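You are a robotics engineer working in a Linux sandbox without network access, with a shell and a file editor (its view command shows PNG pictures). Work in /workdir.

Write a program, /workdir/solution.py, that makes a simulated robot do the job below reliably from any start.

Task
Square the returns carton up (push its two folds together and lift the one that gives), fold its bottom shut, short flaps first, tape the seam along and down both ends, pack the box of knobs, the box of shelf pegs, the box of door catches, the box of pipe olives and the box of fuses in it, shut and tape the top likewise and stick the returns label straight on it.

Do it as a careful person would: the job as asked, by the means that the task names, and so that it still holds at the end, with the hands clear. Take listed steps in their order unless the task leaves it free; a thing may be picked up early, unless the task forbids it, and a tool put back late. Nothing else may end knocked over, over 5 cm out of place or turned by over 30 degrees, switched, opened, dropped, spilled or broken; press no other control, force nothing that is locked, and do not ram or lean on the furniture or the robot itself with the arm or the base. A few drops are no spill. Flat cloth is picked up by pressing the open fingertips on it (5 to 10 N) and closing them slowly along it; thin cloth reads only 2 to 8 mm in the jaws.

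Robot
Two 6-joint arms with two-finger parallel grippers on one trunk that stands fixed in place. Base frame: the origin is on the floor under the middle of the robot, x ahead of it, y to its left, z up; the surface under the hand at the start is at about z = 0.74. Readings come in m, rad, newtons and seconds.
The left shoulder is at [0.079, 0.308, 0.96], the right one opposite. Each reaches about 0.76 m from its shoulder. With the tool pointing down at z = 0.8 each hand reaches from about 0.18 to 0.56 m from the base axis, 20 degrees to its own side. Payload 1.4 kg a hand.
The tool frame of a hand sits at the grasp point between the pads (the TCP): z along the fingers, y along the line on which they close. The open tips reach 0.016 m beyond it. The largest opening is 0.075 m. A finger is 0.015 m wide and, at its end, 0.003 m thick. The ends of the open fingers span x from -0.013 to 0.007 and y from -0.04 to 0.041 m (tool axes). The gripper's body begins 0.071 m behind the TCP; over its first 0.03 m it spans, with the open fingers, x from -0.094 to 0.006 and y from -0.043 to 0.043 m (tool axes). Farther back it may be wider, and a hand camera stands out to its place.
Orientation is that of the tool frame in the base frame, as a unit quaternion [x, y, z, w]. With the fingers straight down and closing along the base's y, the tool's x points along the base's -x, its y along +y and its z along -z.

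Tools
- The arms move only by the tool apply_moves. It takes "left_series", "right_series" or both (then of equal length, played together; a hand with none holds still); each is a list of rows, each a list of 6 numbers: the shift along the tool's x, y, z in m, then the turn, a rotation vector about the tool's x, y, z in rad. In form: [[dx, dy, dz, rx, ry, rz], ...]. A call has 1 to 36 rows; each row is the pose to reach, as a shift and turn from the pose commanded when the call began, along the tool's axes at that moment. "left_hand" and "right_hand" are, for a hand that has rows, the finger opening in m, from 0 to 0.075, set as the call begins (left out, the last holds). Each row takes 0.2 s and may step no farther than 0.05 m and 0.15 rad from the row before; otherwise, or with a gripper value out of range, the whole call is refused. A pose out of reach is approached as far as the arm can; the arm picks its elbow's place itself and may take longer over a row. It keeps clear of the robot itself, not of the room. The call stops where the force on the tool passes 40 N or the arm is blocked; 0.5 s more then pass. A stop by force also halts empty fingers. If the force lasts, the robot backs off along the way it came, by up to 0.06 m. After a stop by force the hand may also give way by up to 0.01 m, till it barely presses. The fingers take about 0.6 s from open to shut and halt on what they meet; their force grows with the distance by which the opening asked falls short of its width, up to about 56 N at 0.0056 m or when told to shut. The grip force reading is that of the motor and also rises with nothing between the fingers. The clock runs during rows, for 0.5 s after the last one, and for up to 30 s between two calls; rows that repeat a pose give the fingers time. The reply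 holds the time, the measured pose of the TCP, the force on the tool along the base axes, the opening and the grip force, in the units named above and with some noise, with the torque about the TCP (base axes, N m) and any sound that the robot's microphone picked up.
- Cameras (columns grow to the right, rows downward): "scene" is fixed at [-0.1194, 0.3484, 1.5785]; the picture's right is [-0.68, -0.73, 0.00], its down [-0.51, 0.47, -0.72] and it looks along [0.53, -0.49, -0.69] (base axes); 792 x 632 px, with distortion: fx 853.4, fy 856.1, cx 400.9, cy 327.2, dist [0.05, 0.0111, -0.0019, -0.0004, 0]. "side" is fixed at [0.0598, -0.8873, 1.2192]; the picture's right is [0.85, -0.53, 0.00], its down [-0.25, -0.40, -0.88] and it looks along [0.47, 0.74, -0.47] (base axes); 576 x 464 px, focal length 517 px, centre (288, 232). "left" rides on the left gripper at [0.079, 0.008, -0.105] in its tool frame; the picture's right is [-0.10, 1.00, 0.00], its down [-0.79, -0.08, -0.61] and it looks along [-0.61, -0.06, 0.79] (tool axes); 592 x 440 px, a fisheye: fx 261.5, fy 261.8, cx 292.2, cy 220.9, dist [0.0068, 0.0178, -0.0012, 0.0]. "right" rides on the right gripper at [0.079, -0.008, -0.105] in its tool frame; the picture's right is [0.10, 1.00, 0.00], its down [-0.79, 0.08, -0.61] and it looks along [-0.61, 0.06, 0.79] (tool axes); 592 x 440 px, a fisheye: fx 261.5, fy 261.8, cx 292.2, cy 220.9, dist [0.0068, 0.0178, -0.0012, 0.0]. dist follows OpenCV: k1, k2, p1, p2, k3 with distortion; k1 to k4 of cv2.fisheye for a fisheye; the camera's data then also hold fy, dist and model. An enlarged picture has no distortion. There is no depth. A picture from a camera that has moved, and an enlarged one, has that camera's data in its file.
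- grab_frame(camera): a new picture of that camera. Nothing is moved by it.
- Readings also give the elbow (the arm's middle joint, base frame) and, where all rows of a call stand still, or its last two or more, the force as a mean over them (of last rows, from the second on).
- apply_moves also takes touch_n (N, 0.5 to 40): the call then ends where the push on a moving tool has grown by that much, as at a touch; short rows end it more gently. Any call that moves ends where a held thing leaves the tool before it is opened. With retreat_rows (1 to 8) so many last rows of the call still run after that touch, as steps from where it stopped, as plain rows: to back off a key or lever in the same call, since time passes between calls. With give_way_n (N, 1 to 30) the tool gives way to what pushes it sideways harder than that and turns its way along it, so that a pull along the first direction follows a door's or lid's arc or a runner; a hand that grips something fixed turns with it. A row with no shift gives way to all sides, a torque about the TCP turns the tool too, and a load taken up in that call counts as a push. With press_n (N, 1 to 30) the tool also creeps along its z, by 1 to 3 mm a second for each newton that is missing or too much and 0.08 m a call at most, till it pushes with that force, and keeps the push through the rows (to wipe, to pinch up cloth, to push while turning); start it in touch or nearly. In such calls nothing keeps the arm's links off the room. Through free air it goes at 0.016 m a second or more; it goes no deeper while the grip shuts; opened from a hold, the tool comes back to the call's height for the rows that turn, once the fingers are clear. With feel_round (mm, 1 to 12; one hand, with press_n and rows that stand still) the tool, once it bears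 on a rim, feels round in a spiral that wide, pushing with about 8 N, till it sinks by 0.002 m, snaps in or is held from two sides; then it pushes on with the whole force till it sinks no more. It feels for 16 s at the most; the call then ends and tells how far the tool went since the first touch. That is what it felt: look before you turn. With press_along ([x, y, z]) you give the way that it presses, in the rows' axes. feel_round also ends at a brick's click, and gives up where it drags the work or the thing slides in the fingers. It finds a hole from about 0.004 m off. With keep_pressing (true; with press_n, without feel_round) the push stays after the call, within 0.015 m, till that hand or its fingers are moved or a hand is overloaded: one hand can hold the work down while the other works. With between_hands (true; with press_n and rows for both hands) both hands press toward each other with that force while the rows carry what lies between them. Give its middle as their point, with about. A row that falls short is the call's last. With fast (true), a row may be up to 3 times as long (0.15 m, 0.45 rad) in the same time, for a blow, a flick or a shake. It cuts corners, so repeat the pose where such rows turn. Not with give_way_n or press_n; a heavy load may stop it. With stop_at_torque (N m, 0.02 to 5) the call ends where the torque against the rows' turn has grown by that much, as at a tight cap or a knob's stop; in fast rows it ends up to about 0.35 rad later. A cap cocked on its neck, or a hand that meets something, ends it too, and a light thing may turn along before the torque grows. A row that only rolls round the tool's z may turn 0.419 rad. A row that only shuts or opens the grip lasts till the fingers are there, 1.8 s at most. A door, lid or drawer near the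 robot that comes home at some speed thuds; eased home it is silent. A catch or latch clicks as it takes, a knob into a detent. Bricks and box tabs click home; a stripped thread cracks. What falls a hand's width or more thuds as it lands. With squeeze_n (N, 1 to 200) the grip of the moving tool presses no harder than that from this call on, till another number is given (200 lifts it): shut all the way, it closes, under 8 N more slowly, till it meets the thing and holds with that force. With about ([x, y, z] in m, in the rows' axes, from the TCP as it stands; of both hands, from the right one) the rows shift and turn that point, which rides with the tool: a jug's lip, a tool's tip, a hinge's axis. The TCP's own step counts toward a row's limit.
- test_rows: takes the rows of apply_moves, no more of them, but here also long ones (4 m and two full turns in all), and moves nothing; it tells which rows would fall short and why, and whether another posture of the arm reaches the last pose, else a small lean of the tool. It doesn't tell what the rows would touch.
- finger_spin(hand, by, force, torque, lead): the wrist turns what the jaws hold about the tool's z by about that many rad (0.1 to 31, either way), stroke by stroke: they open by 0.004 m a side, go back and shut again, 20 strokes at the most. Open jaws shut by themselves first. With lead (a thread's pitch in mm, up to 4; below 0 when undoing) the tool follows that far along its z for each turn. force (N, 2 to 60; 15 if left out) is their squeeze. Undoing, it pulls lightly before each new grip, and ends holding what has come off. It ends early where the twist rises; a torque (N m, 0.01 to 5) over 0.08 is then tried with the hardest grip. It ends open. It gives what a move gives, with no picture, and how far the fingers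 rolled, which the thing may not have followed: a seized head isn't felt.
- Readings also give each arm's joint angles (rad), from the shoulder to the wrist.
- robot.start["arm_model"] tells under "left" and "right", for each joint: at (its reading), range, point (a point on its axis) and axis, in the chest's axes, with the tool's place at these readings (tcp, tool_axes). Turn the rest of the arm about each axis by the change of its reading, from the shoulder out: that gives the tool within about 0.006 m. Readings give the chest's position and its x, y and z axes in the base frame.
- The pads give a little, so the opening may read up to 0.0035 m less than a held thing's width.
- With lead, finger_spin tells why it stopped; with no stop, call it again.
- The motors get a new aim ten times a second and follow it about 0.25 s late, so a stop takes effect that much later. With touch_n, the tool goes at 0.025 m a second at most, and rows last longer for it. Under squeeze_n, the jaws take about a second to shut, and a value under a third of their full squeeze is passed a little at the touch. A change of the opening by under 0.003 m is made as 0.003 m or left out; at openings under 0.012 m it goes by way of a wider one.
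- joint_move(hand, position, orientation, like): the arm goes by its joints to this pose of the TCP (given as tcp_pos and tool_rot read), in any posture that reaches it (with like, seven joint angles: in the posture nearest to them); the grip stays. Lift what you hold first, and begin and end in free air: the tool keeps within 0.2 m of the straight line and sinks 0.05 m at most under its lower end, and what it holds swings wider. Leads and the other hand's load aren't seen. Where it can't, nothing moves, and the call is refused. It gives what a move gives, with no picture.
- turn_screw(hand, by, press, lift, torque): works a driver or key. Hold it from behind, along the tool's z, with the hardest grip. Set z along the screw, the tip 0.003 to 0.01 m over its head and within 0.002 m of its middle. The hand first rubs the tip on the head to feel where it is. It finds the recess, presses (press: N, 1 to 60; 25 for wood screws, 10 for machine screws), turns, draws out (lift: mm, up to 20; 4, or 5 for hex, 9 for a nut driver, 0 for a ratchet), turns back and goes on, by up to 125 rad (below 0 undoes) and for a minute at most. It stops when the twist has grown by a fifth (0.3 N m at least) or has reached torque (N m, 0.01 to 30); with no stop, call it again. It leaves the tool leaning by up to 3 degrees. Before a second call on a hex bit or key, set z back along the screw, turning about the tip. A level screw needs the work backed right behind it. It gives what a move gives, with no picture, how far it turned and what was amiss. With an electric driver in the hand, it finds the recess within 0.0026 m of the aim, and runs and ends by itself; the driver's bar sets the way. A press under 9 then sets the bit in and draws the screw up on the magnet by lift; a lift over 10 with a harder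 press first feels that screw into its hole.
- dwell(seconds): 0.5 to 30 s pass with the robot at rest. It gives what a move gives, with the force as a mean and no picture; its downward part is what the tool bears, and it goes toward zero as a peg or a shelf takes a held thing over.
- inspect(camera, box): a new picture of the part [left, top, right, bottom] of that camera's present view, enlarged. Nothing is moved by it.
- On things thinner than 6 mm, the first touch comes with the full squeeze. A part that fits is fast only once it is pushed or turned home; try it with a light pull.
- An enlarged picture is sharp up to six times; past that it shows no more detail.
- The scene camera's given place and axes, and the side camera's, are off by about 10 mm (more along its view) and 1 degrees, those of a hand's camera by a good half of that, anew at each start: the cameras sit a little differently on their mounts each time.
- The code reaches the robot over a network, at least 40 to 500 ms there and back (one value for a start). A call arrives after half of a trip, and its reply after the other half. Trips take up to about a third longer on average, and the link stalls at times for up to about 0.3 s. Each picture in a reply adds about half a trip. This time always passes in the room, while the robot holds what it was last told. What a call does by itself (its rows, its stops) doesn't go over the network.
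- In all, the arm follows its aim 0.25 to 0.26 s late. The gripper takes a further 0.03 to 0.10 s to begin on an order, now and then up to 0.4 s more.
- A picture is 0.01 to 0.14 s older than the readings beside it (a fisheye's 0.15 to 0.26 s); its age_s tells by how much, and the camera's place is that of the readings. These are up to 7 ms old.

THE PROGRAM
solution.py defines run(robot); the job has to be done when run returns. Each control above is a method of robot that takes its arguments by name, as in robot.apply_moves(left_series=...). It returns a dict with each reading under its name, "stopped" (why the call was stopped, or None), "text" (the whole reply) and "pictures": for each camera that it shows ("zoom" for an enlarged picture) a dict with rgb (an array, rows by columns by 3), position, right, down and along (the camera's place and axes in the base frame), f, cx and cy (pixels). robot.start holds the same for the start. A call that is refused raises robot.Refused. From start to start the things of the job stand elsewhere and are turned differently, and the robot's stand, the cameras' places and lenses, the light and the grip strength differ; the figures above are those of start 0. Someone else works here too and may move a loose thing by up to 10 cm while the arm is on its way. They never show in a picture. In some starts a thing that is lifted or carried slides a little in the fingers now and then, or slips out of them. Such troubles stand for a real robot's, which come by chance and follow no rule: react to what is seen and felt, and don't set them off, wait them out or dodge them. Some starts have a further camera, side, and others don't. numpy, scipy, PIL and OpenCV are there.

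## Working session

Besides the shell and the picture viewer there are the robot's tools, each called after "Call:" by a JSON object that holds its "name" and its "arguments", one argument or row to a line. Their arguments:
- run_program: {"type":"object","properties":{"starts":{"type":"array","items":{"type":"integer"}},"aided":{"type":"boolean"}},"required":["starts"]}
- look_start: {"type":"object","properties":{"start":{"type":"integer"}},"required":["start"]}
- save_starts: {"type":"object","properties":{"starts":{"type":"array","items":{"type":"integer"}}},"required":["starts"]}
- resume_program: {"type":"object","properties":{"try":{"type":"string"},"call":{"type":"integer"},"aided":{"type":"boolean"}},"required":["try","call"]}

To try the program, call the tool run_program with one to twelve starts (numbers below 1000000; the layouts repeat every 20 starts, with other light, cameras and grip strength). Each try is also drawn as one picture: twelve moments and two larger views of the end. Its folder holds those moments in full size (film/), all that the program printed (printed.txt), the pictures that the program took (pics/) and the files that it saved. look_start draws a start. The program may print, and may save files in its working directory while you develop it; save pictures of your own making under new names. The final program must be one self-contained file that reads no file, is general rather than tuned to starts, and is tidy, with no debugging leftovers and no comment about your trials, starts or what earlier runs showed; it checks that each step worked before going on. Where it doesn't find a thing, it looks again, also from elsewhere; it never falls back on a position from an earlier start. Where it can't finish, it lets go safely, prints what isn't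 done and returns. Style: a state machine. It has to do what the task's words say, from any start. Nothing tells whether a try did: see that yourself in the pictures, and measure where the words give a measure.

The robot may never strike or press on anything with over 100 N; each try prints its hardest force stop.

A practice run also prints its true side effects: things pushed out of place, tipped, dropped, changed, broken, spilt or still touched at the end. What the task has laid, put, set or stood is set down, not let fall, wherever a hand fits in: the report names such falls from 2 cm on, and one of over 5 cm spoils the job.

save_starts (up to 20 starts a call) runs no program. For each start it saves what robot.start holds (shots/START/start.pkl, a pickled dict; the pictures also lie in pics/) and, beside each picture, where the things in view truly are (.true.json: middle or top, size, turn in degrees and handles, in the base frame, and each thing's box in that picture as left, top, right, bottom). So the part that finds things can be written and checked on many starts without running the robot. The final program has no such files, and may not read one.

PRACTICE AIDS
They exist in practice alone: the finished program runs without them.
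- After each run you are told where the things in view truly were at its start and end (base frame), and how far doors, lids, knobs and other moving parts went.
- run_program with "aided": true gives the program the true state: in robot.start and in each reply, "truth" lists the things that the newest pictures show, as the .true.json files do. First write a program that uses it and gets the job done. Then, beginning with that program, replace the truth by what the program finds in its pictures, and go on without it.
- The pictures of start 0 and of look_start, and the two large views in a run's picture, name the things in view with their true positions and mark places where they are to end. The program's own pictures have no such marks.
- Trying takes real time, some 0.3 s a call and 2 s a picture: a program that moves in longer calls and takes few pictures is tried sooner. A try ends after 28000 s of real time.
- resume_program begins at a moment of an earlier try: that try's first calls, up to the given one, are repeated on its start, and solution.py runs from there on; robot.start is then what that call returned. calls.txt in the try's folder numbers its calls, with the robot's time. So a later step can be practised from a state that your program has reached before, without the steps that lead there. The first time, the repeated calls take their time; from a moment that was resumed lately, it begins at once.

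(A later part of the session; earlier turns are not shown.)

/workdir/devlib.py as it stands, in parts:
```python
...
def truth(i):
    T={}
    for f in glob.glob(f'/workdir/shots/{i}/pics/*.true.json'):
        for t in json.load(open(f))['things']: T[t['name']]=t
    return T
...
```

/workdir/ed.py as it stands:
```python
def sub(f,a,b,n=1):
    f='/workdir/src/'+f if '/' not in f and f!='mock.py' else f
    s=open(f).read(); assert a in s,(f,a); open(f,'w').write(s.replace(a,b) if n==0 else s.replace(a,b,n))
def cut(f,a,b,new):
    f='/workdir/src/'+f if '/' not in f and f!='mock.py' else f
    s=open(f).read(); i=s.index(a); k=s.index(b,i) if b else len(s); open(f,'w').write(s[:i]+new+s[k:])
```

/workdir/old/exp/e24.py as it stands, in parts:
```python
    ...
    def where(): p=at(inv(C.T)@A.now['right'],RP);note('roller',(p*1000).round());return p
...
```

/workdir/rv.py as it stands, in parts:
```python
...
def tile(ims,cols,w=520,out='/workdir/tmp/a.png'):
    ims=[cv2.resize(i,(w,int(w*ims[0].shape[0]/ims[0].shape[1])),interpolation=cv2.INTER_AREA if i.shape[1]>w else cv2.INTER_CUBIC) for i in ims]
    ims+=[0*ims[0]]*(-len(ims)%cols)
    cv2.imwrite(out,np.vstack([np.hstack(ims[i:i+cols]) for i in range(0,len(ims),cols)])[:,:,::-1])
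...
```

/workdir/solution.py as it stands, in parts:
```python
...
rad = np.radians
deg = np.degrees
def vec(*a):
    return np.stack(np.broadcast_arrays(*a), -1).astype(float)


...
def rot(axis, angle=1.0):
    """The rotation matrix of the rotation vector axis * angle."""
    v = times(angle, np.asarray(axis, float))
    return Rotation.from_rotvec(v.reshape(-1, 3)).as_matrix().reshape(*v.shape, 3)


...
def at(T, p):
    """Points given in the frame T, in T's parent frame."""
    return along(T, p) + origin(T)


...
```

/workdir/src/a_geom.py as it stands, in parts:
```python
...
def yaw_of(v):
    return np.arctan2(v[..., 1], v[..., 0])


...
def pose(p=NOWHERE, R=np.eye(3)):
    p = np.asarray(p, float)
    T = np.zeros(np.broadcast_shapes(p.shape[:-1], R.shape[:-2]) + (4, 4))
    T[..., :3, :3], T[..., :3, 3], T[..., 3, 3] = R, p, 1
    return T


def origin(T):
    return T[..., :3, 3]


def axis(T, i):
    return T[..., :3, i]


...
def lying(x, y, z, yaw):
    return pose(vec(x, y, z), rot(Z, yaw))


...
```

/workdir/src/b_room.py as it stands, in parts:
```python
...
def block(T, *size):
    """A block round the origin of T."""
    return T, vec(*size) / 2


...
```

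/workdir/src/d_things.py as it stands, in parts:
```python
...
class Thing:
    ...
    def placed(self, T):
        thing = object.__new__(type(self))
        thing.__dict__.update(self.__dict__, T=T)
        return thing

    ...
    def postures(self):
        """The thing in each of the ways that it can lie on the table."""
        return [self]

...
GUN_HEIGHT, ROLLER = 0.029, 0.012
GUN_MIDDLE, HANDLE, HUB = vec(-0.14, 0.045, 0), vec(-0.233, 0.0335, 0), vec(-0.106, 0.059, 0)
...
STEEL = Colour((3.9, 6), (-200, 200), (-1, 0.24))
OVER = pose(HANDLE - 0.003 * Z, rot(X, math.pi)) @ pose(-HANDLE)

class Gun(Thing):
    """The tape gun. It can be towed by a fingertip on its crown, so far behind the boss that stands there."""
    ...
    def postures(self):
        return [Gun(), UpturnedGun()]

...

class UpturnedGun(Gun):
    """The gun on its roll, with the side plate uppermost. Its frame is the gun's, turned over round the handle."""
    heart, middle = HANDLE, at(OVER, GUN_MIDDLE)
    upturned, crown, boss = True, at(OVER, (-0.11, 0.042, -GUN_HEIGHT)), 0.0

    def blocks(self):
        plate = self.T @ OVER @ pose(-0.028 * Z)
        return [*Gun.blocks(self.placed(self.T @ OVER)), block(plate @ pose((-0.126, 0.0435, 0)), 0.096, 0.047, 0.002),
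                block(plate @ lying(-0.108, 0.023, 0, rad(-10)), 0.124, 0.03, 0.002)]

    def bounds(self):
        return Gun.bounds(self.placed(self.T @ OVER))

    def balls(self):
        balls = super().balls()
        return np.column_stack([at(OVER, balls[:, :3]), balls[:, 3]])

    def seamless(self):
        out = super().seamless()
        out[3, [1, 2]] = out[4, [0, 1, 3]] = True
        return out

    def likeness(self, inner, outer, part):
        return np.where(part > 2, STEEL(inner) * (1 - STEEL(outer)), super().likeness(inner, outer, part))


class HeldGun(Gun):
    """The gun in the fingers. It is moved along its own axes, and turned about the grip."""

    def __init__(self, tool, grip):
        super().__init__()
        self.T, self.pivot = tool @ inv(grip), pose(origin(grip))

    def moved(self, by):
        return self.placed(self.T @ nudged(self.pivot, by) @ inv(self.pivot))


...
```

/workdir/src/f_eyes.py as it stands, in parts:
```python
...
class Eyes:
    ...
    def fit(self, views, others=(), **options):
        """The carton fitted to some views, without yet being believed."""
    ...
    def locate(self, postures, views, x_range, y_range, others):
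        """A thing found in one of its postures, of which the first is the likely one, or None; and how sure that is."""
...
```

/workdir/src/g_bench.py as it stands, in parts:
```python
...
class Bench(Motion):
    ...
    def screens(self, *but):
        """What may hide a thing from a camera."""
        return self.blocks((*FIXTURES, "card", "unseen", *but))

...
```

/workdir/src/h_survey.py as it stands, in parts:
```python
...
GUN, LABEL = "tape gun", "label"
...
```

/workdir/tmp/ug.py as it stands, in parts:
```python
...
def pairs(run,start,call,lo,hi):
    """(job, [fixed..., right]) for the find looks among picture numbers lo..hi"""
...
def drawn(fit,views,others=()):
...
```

```bash
cd /workdir && cat tmp/ug1.py; cat src/b_room.py; cat mock.py; cat tmp/mk_drop.py; ls runs | tail -40; ls runs/093_start28/pics | wc -l
```

```text
from ug import *
job,S=pairs('093',28,57,70,95)
c=vec(0.463,-0.525,0.767);R=rot(Z,rad(167))@rot(Y,rad(-4))@rot(X,math.pi)
G=pose(c,R)@pose(-vec(-0.1415,0.0505,0))
print(at(G,HANDLE))
ims=[]
for V in S[:6]:
    v=V[-1];print(v.name,origin(v.T).round(2))
    e1,e2=np.meshgrid(np.arange(-0.32,0.04,0.0005),np.arange(0.13,-0.03,-0.0005))
    uv=v.project(at(G,np.stack([e1,e2,0*e1-0.029],-1))).astype(np.float32)
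    im=cv2.remap(v.rgb,uv,None,cv2.INTER_CUBIC)
    for x in np.arange(-0.3,0.04,0.05): cv2.line(im,(int((x+0.32)/0.0005),0),(int((x+0.32)/0.0005),320),(0,255,255),1)
    for y in (0,0.05,0.1): cv2.line(im,(0,int((0.13-y)/0.0005)),(720,int((0.13-y)/0.0005)),(0,255,255),1)
    ims.append(im)
tile(ims,2,720)


# ----------------------------------------------------------------------------
# Keeping clear. The arms are chains of balls, the things in the room are blocks.
# ----------------------------------------------------------------------------
TABLE = 0.74


def block(T, *size):
    """A block round the origin of T."""
    return T, vec(*size) / 2


def corners(blocks):
    signs = np.hstack(choices(*[(-1, 1)] * 3))
    return np.concatenate([at(T, signs * half) for T, half in blocks])


def spread(blocks):
    """Twenty-five points across the middle of each block."""
    return np.concatenate([at(T, np.hstack(choices(*[np.linspace(-1, 1, 5)] * 2, [0])) * half) for T, half in blocks])


FIXTURES = {"robot": [block(pose((0.035, 0, 0.6)), 0.273, 0.92, 0.6), block(pose((-0.05, 0, 1.2)), 0.1, 0.1, 1)],
            "table": [block(pose((0.7, 0, TABLE - 0.1)), 1.2, 3, 0.2)]}


def off_blocks(P, blocks):
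    """Distance from points to the nearest of some blocks, below zero inside."""
    flat = P.reshape(-1, 3).T
    least = np.full(flat.shape[1], 1.0)
    for T, half in blocks:
        d = np.abs(T[:3, :3].T @ (flat - T[:3, 3:])) - half[:, None]
        out = np.maximum(d, 0)
        least = np.minimum(least, np.sqrt((out * out).sum(0)) + np.minimum(d.max(0), 0))
    return least.reshape(P.shape[:-1])


def off_balls(P, radii, middles, sizes):
    """For each posture, the least gap between two sets of balls."""
    if P.ndim > middles.ndim == 2 and len(P) > 1 and P.size * len(sizes) > 6e6:
        return np.concatenate([off_balls(half, radii, middles, sizes) for half in np.array_split(P, 2)])
    square = dot(P, P)[..., None] + dot(middles, middles)[..., None, :] - 2 * P @ np.swapaxes(middles, -1, -2)
    return (np.sqrt(np.maximum(square, 0)) - radii[:, None] - sizes).min((-1, -2))


def gaps_of(balls, solid, touched=(), gripped=(), other=None):
    """The least gap of an arm in each posture, to itself, to blocks and to other balls. The fingertips and
    what they hold may meet the blocks that are touched, the whole fingers those that are gripped."""
    P, radii = balls
    first = FORE.start - 3
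    least = off_balls(P[..., BODY.start:, :], radii[BODY.start:], P[..., :4, :], radii[:4])
    for blocks, last in ((solid, None), (touched, TIPS.start), (gripped, FINGERS.start)):
        if len(blocks):
            least = np.minimum(least, (off_blocks(P[..., first:last, :], blocks) - radii[first:last]).min(-1))
    if len(radii) > FINGERS.stop:
        held, arm = slice(FINGERS.stop, None), slice(FORE.stop)
        least = np.minimum(least, off_balls(P[..., held, :], radii[held], P[..., arm, :], radii[arm]))
    if other is not None:
        least = np.minimum(least, off_balls(P, radii, *other))
    return least


def joint_line(a, b, step=0.04):
    return np.linspace(a, b, 2 + int(np.abs(b - a).max() / step))


def joint_distance(a, b):
    return norm((a - b) * (1, 1, 0.8, 0.5, 0.4, 0.25))


def route(start, goal, gaps, margin):
    """Postures along a way through joint space on which all kinds of gaps keep the margin,
    but for near its two ends; or None."""
    ends = np.array([start, goal])
    at_ends = np.minimum(gaps(ends) - 0.002, margin)
    rng = np.random.default_rng(0)

    def free(a, b):
        Q = joint_line(a, b)
        need = np.minimum(margin, (at_ends + 0.06 * joint_distance(Q[:, None], ends)[..., None]).min(1))
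        return bool((gaps(Q) >= need).all())

    def branch(tree, i):
        return [] if i < 0 else branch(tree, tree[1][i]) + [tree[0][i]]

    def shortened(way):
        for _ in range(40):
            if len(way) < 3:
                break
            i, j = np.sort(rng.choice(len(way) - 1, 2, replace=False))
            a, b = (way[k] + (way[k + 1] - way[k]) * rng.choice([0, rng.random(), 1]) for k in (i, j))
            if free(a, b):
                way = way[:i + 1] + [a, b] + way[j + 1:]
                way = [q for k, q in enumerate(way) if k == 0 or joint_distance(q, way[k - 1]) > 1e-9]
        return np.concatenate([[start]] + [joint_line(a, b)[1:] for a, b in zip(way, way[1:])])

    if free(start, goal):
        return joint_line(start, goal)
    trees = [([start], [-1]), ([goal], [-1])]
    for turn in range(900):
        grown, other = trees[turn % 2], trees[1 - turn % 2]
        wish = ends[rng.integers(2)] + rng.normal(size=6) * rng.choice([0.15, 0.4, 0.9])
        wish = np.clip(wish, JOINT_LOW + 0.08, JOINT_HIGH - 0.08)
        i = int(np.argmin(joint_distance(np.array(grown[0]), wish)))
        new = grown[0][i] + (wish - grown[0][i]) * min(1.0, 0.4 / joint_distance(wish, grown[0][i]))
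        if not free(grown[0][i], new):
            continue
        grown[0].append(new)
        grown[1].append(i)
        j = int(np.argmin(joint_distance(np.array(other[0]), new)))
        if free(new, other[0][j]):
            way = branch(grown, len(grown[0]) - 1) + branch(other, j)[::-1]
            return shortened(way if turn % 2 == 0 else way[::-1])
    return None
"""Planning dry run with fake vision: python3 mock.py START... (uses src/)"""
import sys,os,glob,time,traceback
sys.path.insert(0,'/workdir')
import devlib as D
exec(''.join(open(f).read() for f in sorted(glob.glob('/workdir/src/*.py'))))
if 'EXTRA' in os.environ: exec(open(os.environ['EXTRA']).read())
LEFT=[.33,.23,.31,.33,.28,.32,.27,.39,.29,.37,.32,.42,.22,.37,.28,.32,.32,.40,.33,.32]
class Refused(Exception): pass
class Robot:
    Refused=Refused
    def __init__(s,i): s.start=D.start(i);s._n=1;s.t=0;s.pics=0
    def test_rows(s,**k): return {}
    def dwell(s,seconds): s.t+=seconds
    def apply_moves(s,**k):
        n=max(len(k.get(h+'_series',[])) for h in HANDS);assert 0<n<=36;s._n+=1;s.t+=0.2*n+0.8
        for h in HANDS:
            if h+'_hand' in k:
                w=k[h+'_hand'];assert 0<=w<=0.075;s.job.arms[h].width=w if w>0 else s.job.between
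        return {'stopped':None,'time_s':s.t}
class Mock(Job):
    between=0.0004
    def read(s,r):
        s.reply=r
        for a in s.arms.values():
            a.readings=(a.meant+a.linkage.give*a.sent)/(1+a.linkage.give)
            spare=np.minimum(a.meant-JOINT_LOW,JOINT_HIGH-a.meant).min()
            if spare<0.0: note('!!! limit',a.hand,a.meant.round(2))
        s.heard+=['snap','rip']
        return r
    def move(s,paths,*a,**k):
        for h,p in paths.items():
            P=p.poses if isinstance(p,Path) else np.reshape(p,(-1,4,4));m=s.arms[h].linkage.inverse(P)[1].min()
            if m<0.0: note('!!! REACH',h,round(m,2),traceback.extract_stack()[-2].name,traceback.extract_stack()[-2].lineno)
        return Job.move(s,paths,*a,**k)
    def trace(s,*a): pass
    def show(s,*a): pass
    def checkpoint(s):
        note(f'=== {s.state.name} t={s.robot.t:.0f} calls {s.robot._n} pics {s.robot.pics} cpu {time.time()-s.t0:.0f}');return s.state.name in STOP
    def survey(s):
        T=D.truth(s.i);c=T['returns carton'];R=rot(Z,rad(c['yaw']))@rot(X,SHUT)
        s.eyes.expect(Carton(pose(vec(*c['centre'][:2],0.7436)+R@heading(FLAT)*0.085,R),FLAT),np.zeros(15))
        g=GUNS[s.i];front=g['table'][0][0];left=LEFT[s.i]
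        s.table=(front,0.9),(left-1.18,left)
        s.room['card']=g['card'] or [block(lying(front+0.45,-0.38,TABLE,0)@pose(R=rot(Y,rad(12)))@pose((0.1,0,0.16)),0.2,0.46,0.36)]
        for n in BOXES:
            t=T['box of '+n];s.enter(n,Box(n).placed(lying(*t['centre'],rad(t['yaw']))))
        t=T['returns label'];s.enter(LABEL,Label().placed(lying(*t['centre'],rad(t['yaw']+90))))
        s.enter(GUN,Gun().placed(g['gun']));s.robot.t+=45;s.robot.pics+=18
        if s.mix>=6: s.shuffle2()
        elif s.mix: s.shuffle()
        rng=np.random.default_rng(s.i+int(os.environ.get('SEED',0))*100)
        for h in HANDS:
            C=arm_covariance(h)
            if 'SEED' in os.environ: E=pickle.load(open('/workdir/tmp/errors.pkl','rb'));s.eyes.errors[SPAN[h]]=rng.multivariate_normal(E.mean(0),1.7*np.cov(E.T));note('errors',h,(s.eyes.errors[SPAN[h]][[0,8,9,10]]*(1000,57,57,57)).round(1))
            else: s.eyes.errors[SPAN[h]]+=C[0]/C[0,0]*float(os.environ.get('SHIFT',0))
        s.eyes.correct_arms()
    def shuffle(s):
        """another layout: things of other layouts, jittered"""
        rng=np.random.default_rng(s.mix*100+s.i);front=s.table[0][0];y0=D.truth(s.i)['returns carton']['centre'][1]
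        for n in [*BOXES,LABEL]: del s.room[n]
        def jit(T,d,a): return shifted(T@pose(R=rot(Z,rad(a)*rng.uniform(-1,1))),vec(*rng.uniform(-d,d,2),0))
        def far(p): return min(norm((p-S)[:2]) for S in SHOULDER.values())
        T=s.carton.T;p=origin(T);R=rot(Z,rad(8)*rng.uniform(-1,1))
        s.eyes.expect(Carton(pose(p+vec(*rng.uniform(-.02,.02,2),0),R@T[:3,:3]),FLAT),np.zeros(15));s.room['carton']=s.carton.blocks()
        for _ in range(50):
            g=jit(GUNS[s.i]['gun'],0.03,10)
            if s.room_at(s.things[GUN],g[None],[GUN])[0]>0.015: s.enter(GUN,Gun().placed(g));break
        for n in [LABEL,*BOXES]:
            for k in range(2000):
                j=rng.integers(20);T=D.truth(j);t=T['returns label' if n==LABEL else 'box of '+n]
                p=np.array(t['centre'])+0.6*vec(front-GUNS[j]['table'][0][0],y0-T['returns carton']['centre'][1],0)
                P=jit(lying(*p,rad(t['yaw']+90)),0.025,12 if n==LABEL else 180)
                if s.room_at(s.things[n],P[None],[n])[0]>0.022 and far(origin(P))<(0.67 if n==LABEL else 0.69): break
            else: print('no place',n)
            s.enter(n,s.things[n].placed(P))
        cv2.imwrite('start.png',plot(s))
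    def shuffle2(s):
        """another layout: each thing lies on the table as in some other layout"""
        rng=np.random.default_rng(s.mix*100+s.i);O=vec(s.table[0][0],LEFT[s.i],0)+vec(*rng.uniform(-.015,.015,2),0)
        s.table=(O[0],0.9),(O[1]-1.18,O[1])
        for n in [*BOXES,LABEL,GUN,'card','carton']: s.room.pop(n,None)
        def other():
            j=rng.integers(20);return j,O-vec(GUNS[j]['table'][0][0],LEFT[j],0)
        def jit(T,d,a): return shifted(T@pose(R=rot(Z,rad(a)*rng.uniform(-1,1))),vec(*rng.uniform(-d,d,2),0))
        def far(p): return min(norm((p-S)[:2]) for S in SHOULDER.values())
        while 1:
            j,d=other();c=D.truth(j)['returns carton'];R=rot(Z,rad(c['yaw']+rng.uniform(-5,5)))@rot(X,SHUT);p=vec(*c['centre'][:2],0.7436)+d+vec(*rng.uniform(-.015,.015,2),0)
            if p[0]<0.54 and p[1]>-0.355: break
        s.eyes.expect(Carton(pose(p+R@heading(FLAT)*0.085,R),FLAT),np.zeros(15));s.room['carton']=s.carton.blocks()
        for k in range(500):
            j,d=other()
            if GUNS[j]['card']:
                s.room['card']=[(shifted(T,d),h) for T,h in GUNS[j]['card']]
                if off_blocks(corners(s.room['carton']),s.room['card']).min()>0.0: break
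        for k in range(2000):
            j,d=other();g=jit(shifted(GUNS[j]['gun'],d),0.015,6)
            if s.room_at(s.things[GUN],g[None],[GUN])[0]>0.01 and far(at(g,GUN_MIDDLE))<0.71: break
        else: print('no place gun')
        s.enter(GUN,Gun().placed(g))
        for n in [LABEL,*BOXES]:
            for k in range(3000):
                j,d=other();t=D.truth(j)['returns label' if n==LABEL else 'box of '+n]
                P=jit(lying(*(t['centre']+d),rad(t['yaw']+90)),0.012+k*1e-5,8 if n==LABEL else 180)
                if s.room_at(s.things[n],P[None],[n])[0]>0.022 and far(origin(P))<(0.67 if n==LABEL else 0.69): break
            else: print('no place',n)
            s.enter(n,s.things[n].placed(P))
        cv2.imwrite('start.png',plot(s))
    def find(s,n): s.enter(n,s.things[n])
    def set_down(s):
        for h,(n,g,w) in s.holding.items(): s.between=w
        Job.set_down(s);s.between=0.0004
    def watch(s,hands=HANDS,sure=None): s.robot.pics+=3
    def confirm(s,n,h): s.robot.pics+=3;return True
    def grasp(s,hand,name,grip,*a,**k):
        s.between=np.abs(axis(grip,1))@(2*s.things[name].bounds()[0][1]);Job.grasp(s,hand,name,grip,*a,**k);s.between=0.0004
    def pinch(s,h): s.between=0.003;Job.pinch(s,h);s.between=0.0004
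    def check_packed(s,n): s.look_inside.__func__ and s.face('right',corners(s.things[n].placed(s.carton.T@s.packed[n]).blocks())[1::2],Z,0.97);s.robot.pics+=1
    def hanging(s): pass
    def give_up(s): print("gave up")
    def gauge_gun(s): s.robot.pics+=3
    def check_tape(s):
        for h,p,n in(('right',vec(0,0,LID),Z),('right',vec(END,0,0.03),X),('left',vec(-END,0,0.03),-X)): s.face(h,at(s.carton.T,p)[None],along(s.carton.T,n),0.7)
        return True
    def check_label(s,side): pass
    def gauge_label(s):
        s.face("right", at(s.label_place(s.label_plan[1]), vec((-0.03, 0.01, 0.05), 0, 0.06)), Z, 0.92);s.arms['left'].let_go()
        e=origin(s.arms['right'].goal@HAND_CAMERA)-origin(s.label_place(s.label_plan[1]));note('  label eye',norm(e).round(2),unit(e)[2].round(2));return pose()
    def back_off(s):
        tb=traceback.extract_tb(sys.exc_info()[2]);print(' > '.join(f.name for f in tb[1:]));pickle.dump(plain(s),open('fail.pkl','wb'))
        if not os.environ.get("RETRY"): s.tries[s.state]=99
        else: Job.back_off(s)
GUNS=pickle.load(open('/workdir/tmp/guns.pkl','rb'))
TRIES=4
def main():
    global STOP
    STOP=os.environ.get('STOP','').split()
    for i in map(int,sys.argv[1:]):
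        os.makedirs(f'/workdir/tmp/mock/{i}',exist_ok=True);os.chdir(f'/workdir/tmp/mock/{i}');os.system('rm -f trace.txt fail.pkl')
        r=Robot(i%20);j=Mock(r);r.job=j;j.i=i%20;j.mix=i//20;j.t0=time.time();print(i,end=' ')
        try: j.run()
        except Exception: print(traceback.format_exc()[-600:])
        import resource;print('   mem',resource.getrusage(0).ru_maxrss//1000) if i%10==9 else 0;sys.stdout.flush()

def plot(j,extra=(),S=520):
    im=np.full((int(.75*S),int(1.0*S),3),255,np.uint8)
    def px(P): return np.stack([(0.45-P[...,1])*S,(0.85-P[...,0])*S],-1).round().astype(np.int32)
    def poly(b,c,fill=False):
        h=cv2.convexHull(px(corners([b])))
        cv2.fillConvexPoly(im,h,c) if fill else cv2.polylines(im,[h],True,c,1,cv2.LINE_AA)
    (f,_),(r,l)=j.table;poly(block(pose(((f+.9)/2,(r+l)/2,0)),.9-f,l-r,1),(225,240,250),True)
    for h in HANDS: cv2.circle(im,tuple(px(SHOULDER[h]).tolist()),int(.48*S),(170,170,170),1)
    col={'knobs':(160,0,130),'shelf pegs':(0,150,0),'door catches':(0,120,255),'pipe olives':(220,80,0),'fuses':(0,200,220)}
    for n,B in j.room.items():
        if n in FIXTURES: continue
        for b in B: poly(b,col.get(n,(80,80,80)),n in col)
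    for b,c in extra: poly(b,c)
    cv2.putText(im,str(j.i),(5,20),0,.7,(0,0,0),2);return im
if __name__=='__main__': main()
"""random landings of the gun: layout... ; env N, STATE, UP"""
import sys,os
sys.path.insert(0,'/workdir')
import mock as M
from mock import *
ST=os.environ.get('STATE','BOTTOM_TAPE')
for i in map(int,sys.argv[1:]):
    os.makedirs(f'/workdir/tmp/mock/d{i}',exist_ok=True);os.chdir(f'/workdir/tmp/mock/d{i}')
    r=Robot(i%20);f=f'{ST}.pkl'
    if not os.path.exists(f):
        j=Mock(r);r.job=j;j.i=i%20;j.mix=0;j.t0=time.time();M.STOP=[ST];j.run();j.taken_from.setdefault(GUN,j.things[GUN].T);j.set_for_taping();j.stand_back();pickle.dump(plain(j),open(f,'wb'))
    rng=np.random.default_rng(i+100*int(os.environ.get('RS',0)));out=[];os.system('rm -f trace.txt')
    for n in range(int(os.environ.get('N',6))):
        j=revive(pickle.load(open(f,'rb')),r);r.job=j;g=Gun().postures()[int(os.environ.get('UP',1))]
        while 1:
            T=lying(rng.uniform(.3,.72),rng.uniform(-.7,-.15),origin(g.T)[2],rng.uniform(0,6.28))@pose(-GUN_MIDDLE)
            if j.room_at(g,T[None],[GUN])[0]>0.0: break
        if 'ONLY' in os.environ and n!=int(os.environ['ONLY']): continue
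        j.enter(GUN,g.placed(T));note('=== case',n,at(T,GUN_MIDDLE).round(2),deg(yaw_of(axis(T,0))).round());t=time.time();k=len(open('trace.txt').read());ok=False;why=''
        im=plot(j)
        for tries in range(3):
            j.tries[j.state]=tries
            try: j.take_gun();ok=True;break
            except j.mishaps as e: why=str(e) if isinstance(e,Trouble) else traceback.format_exc()[-400:];note('!!!',why)
        s=open('trace.txt').read()[k:]
        if not ok: cv2.imwrite(f'fail{n}.png',np.hstack([im,plot(j)]))
        print(i,n,at(T,GUN_MIDDLE)[:2].round(2),int(deg(yaw_of(axis(T,0)))),'OK' if ok else 'FAIL '+why,''.join(m.split()[0][:2]+' ' for m in re.findall(r'  (gun to|turn gun|tow )',s)),'REACH'*('REACH' in s),round(time.time()-t),flush=True)
090_start26
090_start46
090_start6
091_start17
091_start22
091_start25
091_start41
091_start50
091_start6
091_start9
092_start482
092_start483
092_start497
092_start506
092_start512
092_start519
092_start521
092_start534
092_start536
092_start545
092_start550
092_start558
093_start10
093_start16
093_start28
093_start33
093_start36
093_start5
094_start460
094_start461
094_start462
094_start463
094_start464
094_start465
094_start466
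094_start467
094_start468
094_start469
094_start472
094_start473
556
```

```bash
cd /workdir/tmp && sed -n 184,193p ../src/f_eyes.py; cat ../rv.py | head -70; ../py ug1.py
```

```text
            cover = ndimage.map_coordinates(mosaic(views, patch, thing.surface, others, 3).mean(0), cells, order=1).mean(1)
            for _ in range(4):
                k = int(np.argmax(cover))
                guess = thing.placed(lying(x + dx[k, 0], y + dy[k, 0], z, yaw[k, 0]) @ centred.T)
                fits.append(self.refine(guess, views, doubt(0.006, 0.12), others, starts=(16, 4)))
                cover[((np.hypot(dx - dx[k], dy - dy[k]) < 0.016) & (np.abs(wrap(yaw - yaw[k], thing.period)) < 0.4))[:, 0]] = 0
            if max(fit.merit for fit in fits) > 0.7:
                break
        return fits

"""review helpers: from rv import *; job,views,fit=see('051',5,'0036')"""
import sys,os,glob,pickle
sys.path.insert(0,'/workdir')
exec(''.join(open(f).read() for f in sorted(glob.glob('/workdir/src/*.py'))))
def note(*a): print(*a)
class R0:
    Refused=Exception
def rundir(run,start): return glob.glob(f'/workdir/runs/{run}*_start{start}')[0]
def see(run,start,call,k=0):
    f=sorted(glob.glob(f'{rundir(run,start)}/see/{int(call):04d}_*.pkl'))[k]
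    d=pickle.load(open(f,'rb'));job=revive(d['job'],R0());views=unplain(d['views'])
    for v,im in zip(views,d['images']):
        v.rgb=cv2.imdecode(im,1);v.tone=np.log(cv2.GaussianBlur(v.rgb.astype(np.float32),(0,0),0.7)+8)@TONES
        R=pickle.load(open('/workdir/tmp/tones.pkl','rb'))
        v.tone-=v.cast if hasattr(v,'cast') else (R[start,v.camera]['kraft']-KRAFT_TONE)*(0,1,1) if (start,v.camera) in R else 0
    return job,views,unplain(d['fit'])
def cp(run,start,call): return revive(pickle.load(open(glob.glob(f'{rundir(run,start)}/cp_{int(call):04d}_*')[0],'rb'))['job'],R0())
def tile(ims,cols,w=520,out='/workdir/tmp/a.png'):
    ims=[cv2.resize(i,(w,int(w*ims[0].shape[0]/ims[0].shape[1])),interpolation=cv2.INTER_AREA if i.shape[1]>w else cv2.INTER_CUBIC) for i in ims]
    ims+=[0*ims[0]]*(-len(ims)%cols)
    cv2.imwrite(out,np.vstack([np.hstack(ims[i:i+cols]) for i in range(0,len(ims),cols)])[:,:,::-1])
def mark(im,uv,c=(0,255,0),s=1,o=(0,0),r=2):
    for p in np.reshape(uv,(-1,2)): cv2.circle(im,tuple((((p-o+0.5)*s-0.5)*16).astype(int).tolist()),int(16*r),c,-1,cv2.LINE_AA,4)
def pic(run,start,call):
    d=rundir(run,start);calls=[int(l.split()[0]) for l in open(d+'/calls.txt') if 'grab_frame' in l or 'inspect' in l]
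    fs=sorted(glob.glob(d+'/pics/*.png'),key=lambda f:int(os.path.basename(f).split('_')[0]))[-len(calls):]
    return cv2.imread(fs[calls.index(call)])[:,:,::-1].copy()
[ 0.54811352 -0.56209717  0.76061728]
074_right.png [ 0.46 -0.52  0.99]
078_right.png [ 0.53 -0.5   0.99]
082_right.png [ 0.47 -0.53  1.  ]
086_right.png [ 0.52 -0.39  1.  ]
090_right.png [ 0.51 -0.63  0.99]
094_right.png [ 0.48 -0.55  1.01]
```

View /workdir/tmp/a.png

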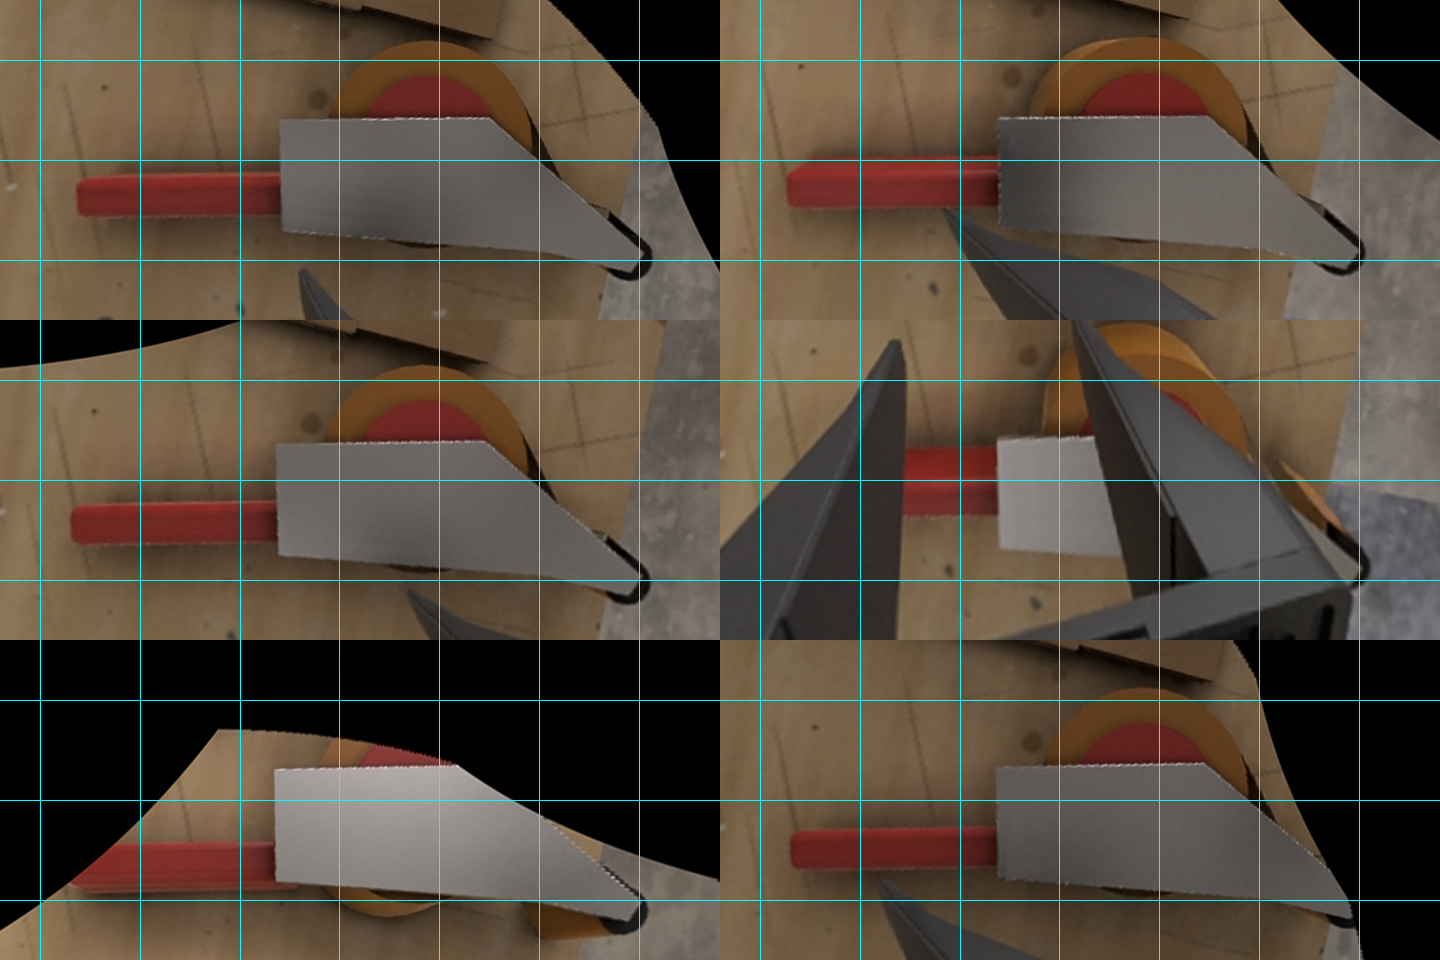

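```bash
cd /workdir && cat > tmp/p1.py <<'EOF'
import sys;sys.path.insert(0,'/workdir')
from ed import *
f='d_things.py'
sub(f,'OVER = pose(HANDLE - 0.003 * Z, rot(X, math.pi)) @ pose(-HANDLE)','OVER = pose(HANDLE - 0.008 * Z, rot(Y, rad(-4)) @ rot(X, math.pi)) @ pose(-HANDLE)')
cut(f,'class UpturnedGun(Gun):','class HeldGun(Gun):','''class UpturnedGun(Gun):
    """The gun on its roll and the end of its handle, with the side plate uppermost. OVER gives the gun's own frame."""
    heart, middle = HANDLE, at(OVER, GUN_MIDDLE)
    upturned, crown, boss = True, at(OVER, (-0.11, 0.042, -GUN_HEIGHT)), 0.0

    def blocks(self):
        plate = ((-0.1275, 0.0425, 0, 0.105, 0.057), (-0.0402, 0.0329, -41.4, 0.103, 0.011), (-0.111, 0.0284, -4.7, 0.135, 0.04))
        return Gun.blocks(self.placed(self.T @ OVER)) + [block(self.T @ OVER @ lying(x, y, -0.028, rad(turn)), *size, 0.002)
                                                         for x, y, turn, *size in plate]

    def bounds(self):
        return Gun.bounds(self.placed(self.T @ OVER)) + self.blocks()[3:4]

    def balls(self):
        balls = super().balls()
        return np.column_stack([at(OVER, balls[:, :3]), balls[:, 3]])

    def seamless(self):
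        out = super().seamless()
        out[3, [1, 2]] = out[4, [0, 1, 2]] = out[5, [0, 1, 3]] = True
        return out

    def likeness(self, inner, outer, part):
        return np.where(part > 2, STEEL(inner) * (1 - STEEL(outer)), super().likeness(inner, outer, part))


''')
EOF
cat ed.py; python3 tmp/p1.py; sed -n 108,140p src/d_things.py; for r in 092_start534 092_start536 093_start10 093_start28; do echo $r; ls runs/$r/see | grep -i gun | grep pkl | tr '\n' ' '; echo; done
```

```text
def sub(f,a,b,n=1):
    f='/workdir/src/'+f if '/' not in f and f!='mock.py' else f
    s=open(f).read(); assert a in s,(f,a); open(f,'w').write(s.replace(a,b) if n==0 else s.replace(a,b,n))
def cut(f,a,b,new):
    f='/workdir/src/'+f if '/' not in f and f!='mock.py' else f
    s=open(f).read(); i=s.index(a); k=s.index(b,i) if b else len(s); open(f,'w').write(s[:i]+new+s[k:])
        handle = np.concatenate(fit.met)[fit.part == 0] > 0.3
        return min(fit.share, 0.2 + handle.sum() / (len(handle) + 2))


class UpturnedGun(Gun):
    """The gun on its roll and the end of its handle, with the side plate uppermost. OVER gives the gun's own frame."""
    heart, middle = HANDLE, at(OVER, GUN_MIDDLE)
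    upturned, crown, boss = True, at(OVER, (-0.11, 0.042, -GUN_HEIGHT)), 0.0

    def blocks(self):
        plate = ((-0.1275, 0.0425, 0, 0.105, 0.057), (-0.0402, 0.0329, -41.4, 0.103, 0.011), (-0.111, 0.0284, -4.7, 0.135, 0.04))
        return Gun.blocks(self.placed(self.T @ OVER)) + [block(self.T @ OVER @ lying(x, y, -0.028, rad(turn)), *size, 0.002)
                                                         for x, y, turn, *size in plate]

    def bounds(self):
        return Gun.bounds(self.placed(self.T @ OVER)) + self.blocks()[3:4]

    def balls(self):
        balls = super().balls()
        return np.column_stack([at(OVER, balls[:, :3]), balls[:, 3]])

    def seamless(self):
        out = super().seamless()
        out[3, [1, 2]] = out[4, [0, 1, 2]] = out[5, [0, 1, 3]] = True
        return out

    def likeness(self, inner, outer, part):
        return np.where(part > 2, STEEL(inner) * (1 - STEEL(outer)), super().likeness(inner, outer, part))


class HeldGun(Gun):
    """The gun in the fingers. It is moved along its own axes, and turned about the grip."""

092_start534
0436_141_confirm_tape_gun.pkl 0450_143_confirm_tape_gun.pkl 0457_145_confirm_tape_gun.pkl 1110_322_confirm_tape_gun.pkl 1157_328_confirm_tape_gun.pkl 1204_334_confirm_tape_gun.pkl 1255_340_confirm_tape_gun.pkl 1302_350_confirm_tape_gun.pkl 1349_356_confirm_tape_gun.pkl 1396_362_confirm_tape_gun.pkl 1443_370_confirm_tape_gun.pkl 
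092_start536
0248_083_confirm_tape_gun.pkl 0259_085_confirm_tape_gun.pkl 0266_087_confirm_tape_gun.pkl 0360_101_confirm_tape_gun.pkl 0407_107_confirm_tape_gun.pkl 0456_113_confirm_tape_gun.pkl 0505_119_confirm_tape_gun.pkl 0552_125_confirm_tape_gun.pkl 0599_131_confirm_tape_gun.pkl 0646_137_confirm_tape_gun.pkl 
093_start10
0056_043_confirm_tape_gun.pkl 0073_045_find_tape_gun.pkl 0080_047_confirm_tape_gun.pkl 0102_049_confirm_tape_gun.pkl 0109_051_find_tape_gun.pkl 0117_053_find_tape_gun.pkl 0126_055_confirm_tape_gun.pkl 0131_057_find_tape_gun.pkl 0154_059_confirm_tape_gun.pkl 0159_061_find_tape_gun.pkl 0182_063_confirm_tape_gun.pkl 0187_065_find_tape_gun.pkl 0192_067_find_tape_gun.pkl 0200_069_find_tape_gun.pkl 0206_071_confirm_tape_gun.pkl 0212_073_confirm_tape_gun.pkl 0219_075_confirm_tape_gun.pkl 0234_077_confirm_tape_gun.pkl 0274_079_confirm_tape_gun.pkl 0311_081_confirm_tape_gun.pkl 0352_083_confirm_tape_gun.pkl 0393_085_confirm_tape_gun.pkl 0434_087_confirm_tape_gun.pkl 0475_089_confirm_tape_gun.pkl 0516_091_confirm_tape_gun.pkl 0556_093_confirm_tape_gun.pkl 0593_095_confirm_tape_gun.pkl 
093_start28
0045_039_confirm_tape_gun.pkl 0057_041_confirm_tape_gun.pkl 0088_043_confirm_tape_gun.pkl 0118_045_confirm_tape_gun.pkl 0150_047_confirm_tape_gun.pkl 0182_049_confirm_tape_gun.pkl 0214_051_confirm_tape_gun.pkl 0246_053_confirm_tape_gun.pkl 0278_055_confirm_tape_gun.pkl 0309_057_confirm_tape_gun.pkl 0338_059_confirm_tape_gun.pkl 0368_061_confirm_tape_gun.pkl 0400_063_confirm_tape_gun.pkl 0432_065_confirm_tape_gun.pkl 0464_067_confirm_tape_gun.pkl 0496_069_confirm_tape_gun.pkl 0528_071_confirm_tape_gun.pkl 0559_073_confirm_tape_gun.pkl 0589_075_confirm_tape_gun.pkl 
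```

```bash
cd /workdir/tmp && for r in 092_start534 092_start536 093_start10; do echo $r; grep -n "TROUBLE\|TRUTH\|find tape" ../runs/$r/trace.txt | cut -c1-170 | head -12; ls ../runs/$r/pics | grep png | sed 's/.png//' | sort -n | tail -150 | head -3 | tr '\n' ' '; ls ../runs/$r/pics | grep png | wc -l; done; grep -n "grab_frame" ../runs/092_start534/calls.txt | awk '{print NR": "$1}' | awk -F'[: ]+' '$2>1060 && $2<1160' | head -50 | tr '\n' ';'; echo; grep -n "grab_frame" ../runs/092_start536/calls.txt | awk '{print NR": "$1}' | awk -F'[: ]+' '$2>300 && $2<410' | head -50 | tr '\n' ';'
```

```text
092_start534
227:!!! TROUBLE BOTTOM_LONG the long flaps don't stay folded
271:!!! TROUBLE BOTTOM_LONG the long flaps don't stay folded
310:!!! TROUBLE BOTTOM_LONG the long flaps don't stay folded
459:!!! TROUBLE BOTTOM_TAPE stopped in row 20 (right hand): the held thing left the tool
464:  see find tape gun: nothing
466:  see find tape gun: nothing
468:  see find tape gun: nothing
470:  see find tape gun: nothing
472:  see find tape gun: nothing
474:  see find tape gun: nothing
514:!!! TROUBLE TURN the carton isn't seen
522:!!! TROUBLE TURN the carton isn't seen
1279_side 1280_right 1283_scene 668
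092_start536
264:!!! TROUBLE BOTTOM_TAPE stopped in row 7 (right hand): the held thing left the tool
270:  see find tape gun: nothing
272:  see find tape gun: nothing
274:  see find tape gun: nothing
277:  see find tape gun: nothing
279:  see find tape gun: nothing
281:  see find tape gun: nothing
293:  see find tape gun: nothing
295:  see find tape gun: nothing
297:  see find tape gun: nothing
299:  see find tape gun: nothing
301:  see find tape gun: nothing
469_side 470_right 473_scene 343
093_start10
53:!!! TROUBLE stopped in row 18 (right hand): the held thing left the tool nd
64:  see find tape gun [73] sc+si+ri share 0.91 m 0.91 n 58 0.91 p [ 0.335 -0.707  0.767] yaw -9.9 TRUE [0.331, -0.707, 0.769] -10.0 0
77:!!! TROUBLE stopped in row 31 (right hand): the arm was blocked 22, in send
95:  see find tape gun [109] sc+si+ri share 0.76 m 0.76 n 98 0.76 p [ 0.375 -0.767  0.767] yaw -21.2 TRUE [0.374, -0.764, 0.769] -21.0 0
96:!!! TROUBLE the tape gun isn't where it was thought to be .grasp("right", GUN, grip, HANDLE_OPENING, squeeze=SWINGING)
106:  see find tape gun [117] sc+si+ri share 0.72 m 0.72 n 93 0.63/0.83 p [ 0.376 -0.771  0.769] yaw -21.5 TRUE [0.374, -0.764, 0.769] -21.0 0
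113:  see find tape gun [131] sc+si+ri share 0.74 m 0.74 n 97 0.74 p [ 0.376 -0.765  0.766] yaw -21.4 TRUE [0.374, -0.764, 0.769] -21.0 0
123:!!! TROUBLE stopped in row 31 (right hand): the arm was blocked 22, in send
140:  see find tape gun [159] sc+si+ri share 0.73 m 0.73 n 81 0.73 p [ 0.376 -0.784  0.767] yaw -10.8 TRUE [0.376, -0.781, 0.769] -11.0 0
150:!!! TROUBLE stopped in row 31 (right hand): the arm was blocked 22, in send
167:  see find tape gun [187] sc+si+ri share 0.57 m 0.57 n 84 0.57 p [ 0.412 -0.801  0.768] yaw -12.8 TRUE [0.411, -0.801, 0.769] -13.0 0
169:  see find tape gun [192] sc+si+ri share 0.72 m 0.72 n 76 0.72 p [ 0.41  -0.803  0.768] yaw -12.8 TRUE [0.411, -0.801, 0.769] -13.0 0
374_side 375_right 382_zoom 289
234: 1061:1061;235: 1066:1066;236: 1067:1067;237: 1082:1082;238: 1083:1083;239: 1086:1086;240: 1087:1087;241: 1094:1094;242: 1095:1095;243: 1102:1102;244: 1103:1103;245: 1110:1110;246: 1113:1113;247: 1114:1114;248: 1115:1115;249: 1118:1118;250: 1119:1119;251: 1120:1120;252: 1123:1123;253: 1124:1124;254: 1125:1125;255: 1128:1128;256: 1129:1129;257: 1130:1130;258: 1133:1133;259: 1134:1134;260: 1135:1135;261: 1138:1138;262: 1139:1139;263: 1140:1140;264: 1147:1147;265: 1148:1148;266: 1151:1151;267: 1152:1152;268: 1157:1157;
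63: 316:316;64: 317:317;65: 318:318;66: 321:321;67: 322:322;68: 323:323;69: 326:326;70: 327:327;71: 328:328;72: 333:333;73: 334:334;74: 335:335;75: 338:338;76: 339:339;77: 340:340;78: 343:343;79: 344:344;80: 345:345;81: 350:350;82: 351:351;83: 354:354;84: 355:355;85: 360:360;86: 363:363;87: 364:364;88: 365:365;89: 368:368;90: 369:369;91: 370:370;92: 373:373;93: 374:374;94: 375:375;95: 378:378;96: 379:379;97: 380:380;98: 383:383;99: 384:384;100: 385:385;101: 388:388;102: 389:389;103: 390:390;104: 397:397;105: 398:398;106: 401:401;107: 402:402;108: 407:407;
```

```bash
cd /workdir/tmp && cat > ug2.py <<'EOF'
from ug import *
import time
def test(job,V,mid,label,ims,reach=0.2):
    spans=[np.clip(mid[i]+vec(-reach,reach),*l) for i,l in enumerate(job.table)]
    job.room.pop(GUN,None);out=[];t=time.time()
    for g in Gun().postures():
        f,m=job.eyes.locate([g],V,*spans,job.screens());fit=job.eyes.last
        out.append(f'{m:.2f} '+(f'n{fit.count} {at(f.T,HANDLE)[:2].round(3)} {deg(yaw_of(axis(f.T,0))):.0f}' if f else '-'))
        if g.upturned and f: ims+=drawn(fit,V,job.screens())[-1:]
    print(label,V[-1].name,' | '.join(out),f'{time.time()-t:.1f}s',flush=True)
if __name__=='__main__':
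    ims=[]
    for run,st,call,lo,hi,mid in (('093',28,57,70,120,(0.5,-0.53)),('092',534,1110,1068,1160,None),('092',536,360,316,400,None),('093',10,352,230,280,(0.43,-0.57))):
        job,S=pairs(run,st,call,*( (lo,hi) if run=='093' else {534:(930,1000),536:(105,170)}[st]))
        if mid is None: print(job.eyes.truth.get('red tape gun'), origin(job.things[GUN].T)); mid=at(job.things[GUN].T,HUB)
        print(len(S))
        for V in S[:7]: test(job,V,np.array(mid),f'{run}/{st}',ims)
    tile(ims[:20],5,300)
EOF
ls ../runs/092_start534/pics | grep png | sed 's/.png//' | sort -n | sed -n '232,275p' | tr '\n' ' '; echo;  ls ../runs/092_start536/pics | grep png | sed 's/.png//' | sort -n | sed -n '60,110p' | tr '\n' ' '
```

```text
610_side 611_right 614_scene 615_side 616_right 619_zoom 620_zoom 621_left 622_right 625_zoom 626_zoom 627_left 628_right 631_right 634_right 637_left 640_zoom 641_zoom 642_left 643_right 654_scene 656_scene 661_zoom 662_zoom 663_left 664_right 665_scene 666_side 671_zoom 672_zoom 673_left 674_right 675_scene 676_side 681_zoom 682_zoom 683_left 684_right 685_scene 686_side 691_zoom 692_zoom 693_left 694_right 
177_left 178_right 185_zoom 186_zoom 187_left 188_right 191_zoom 192_zoom 193_left 194_right 214_zoom 215_zoom 216_left 217_right 221_zoom 222_zoom 223_left 224_right 231_zoom 232_zoom 233_left 234_right 237_zoom 238_zoom 239_left 240_right 247_zoom 248_zoom 249_left 250_right 253_zoom 254_zoom 255_left 256_right 269_zoom 270_zoom 271_left 272_right 273_zoom 274_zoom 275_left 276_right 280_zoom 281_zoom 282_right 291_zoom 292_zoom 293_right 299_zoom 300_zoom 301_right 
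```

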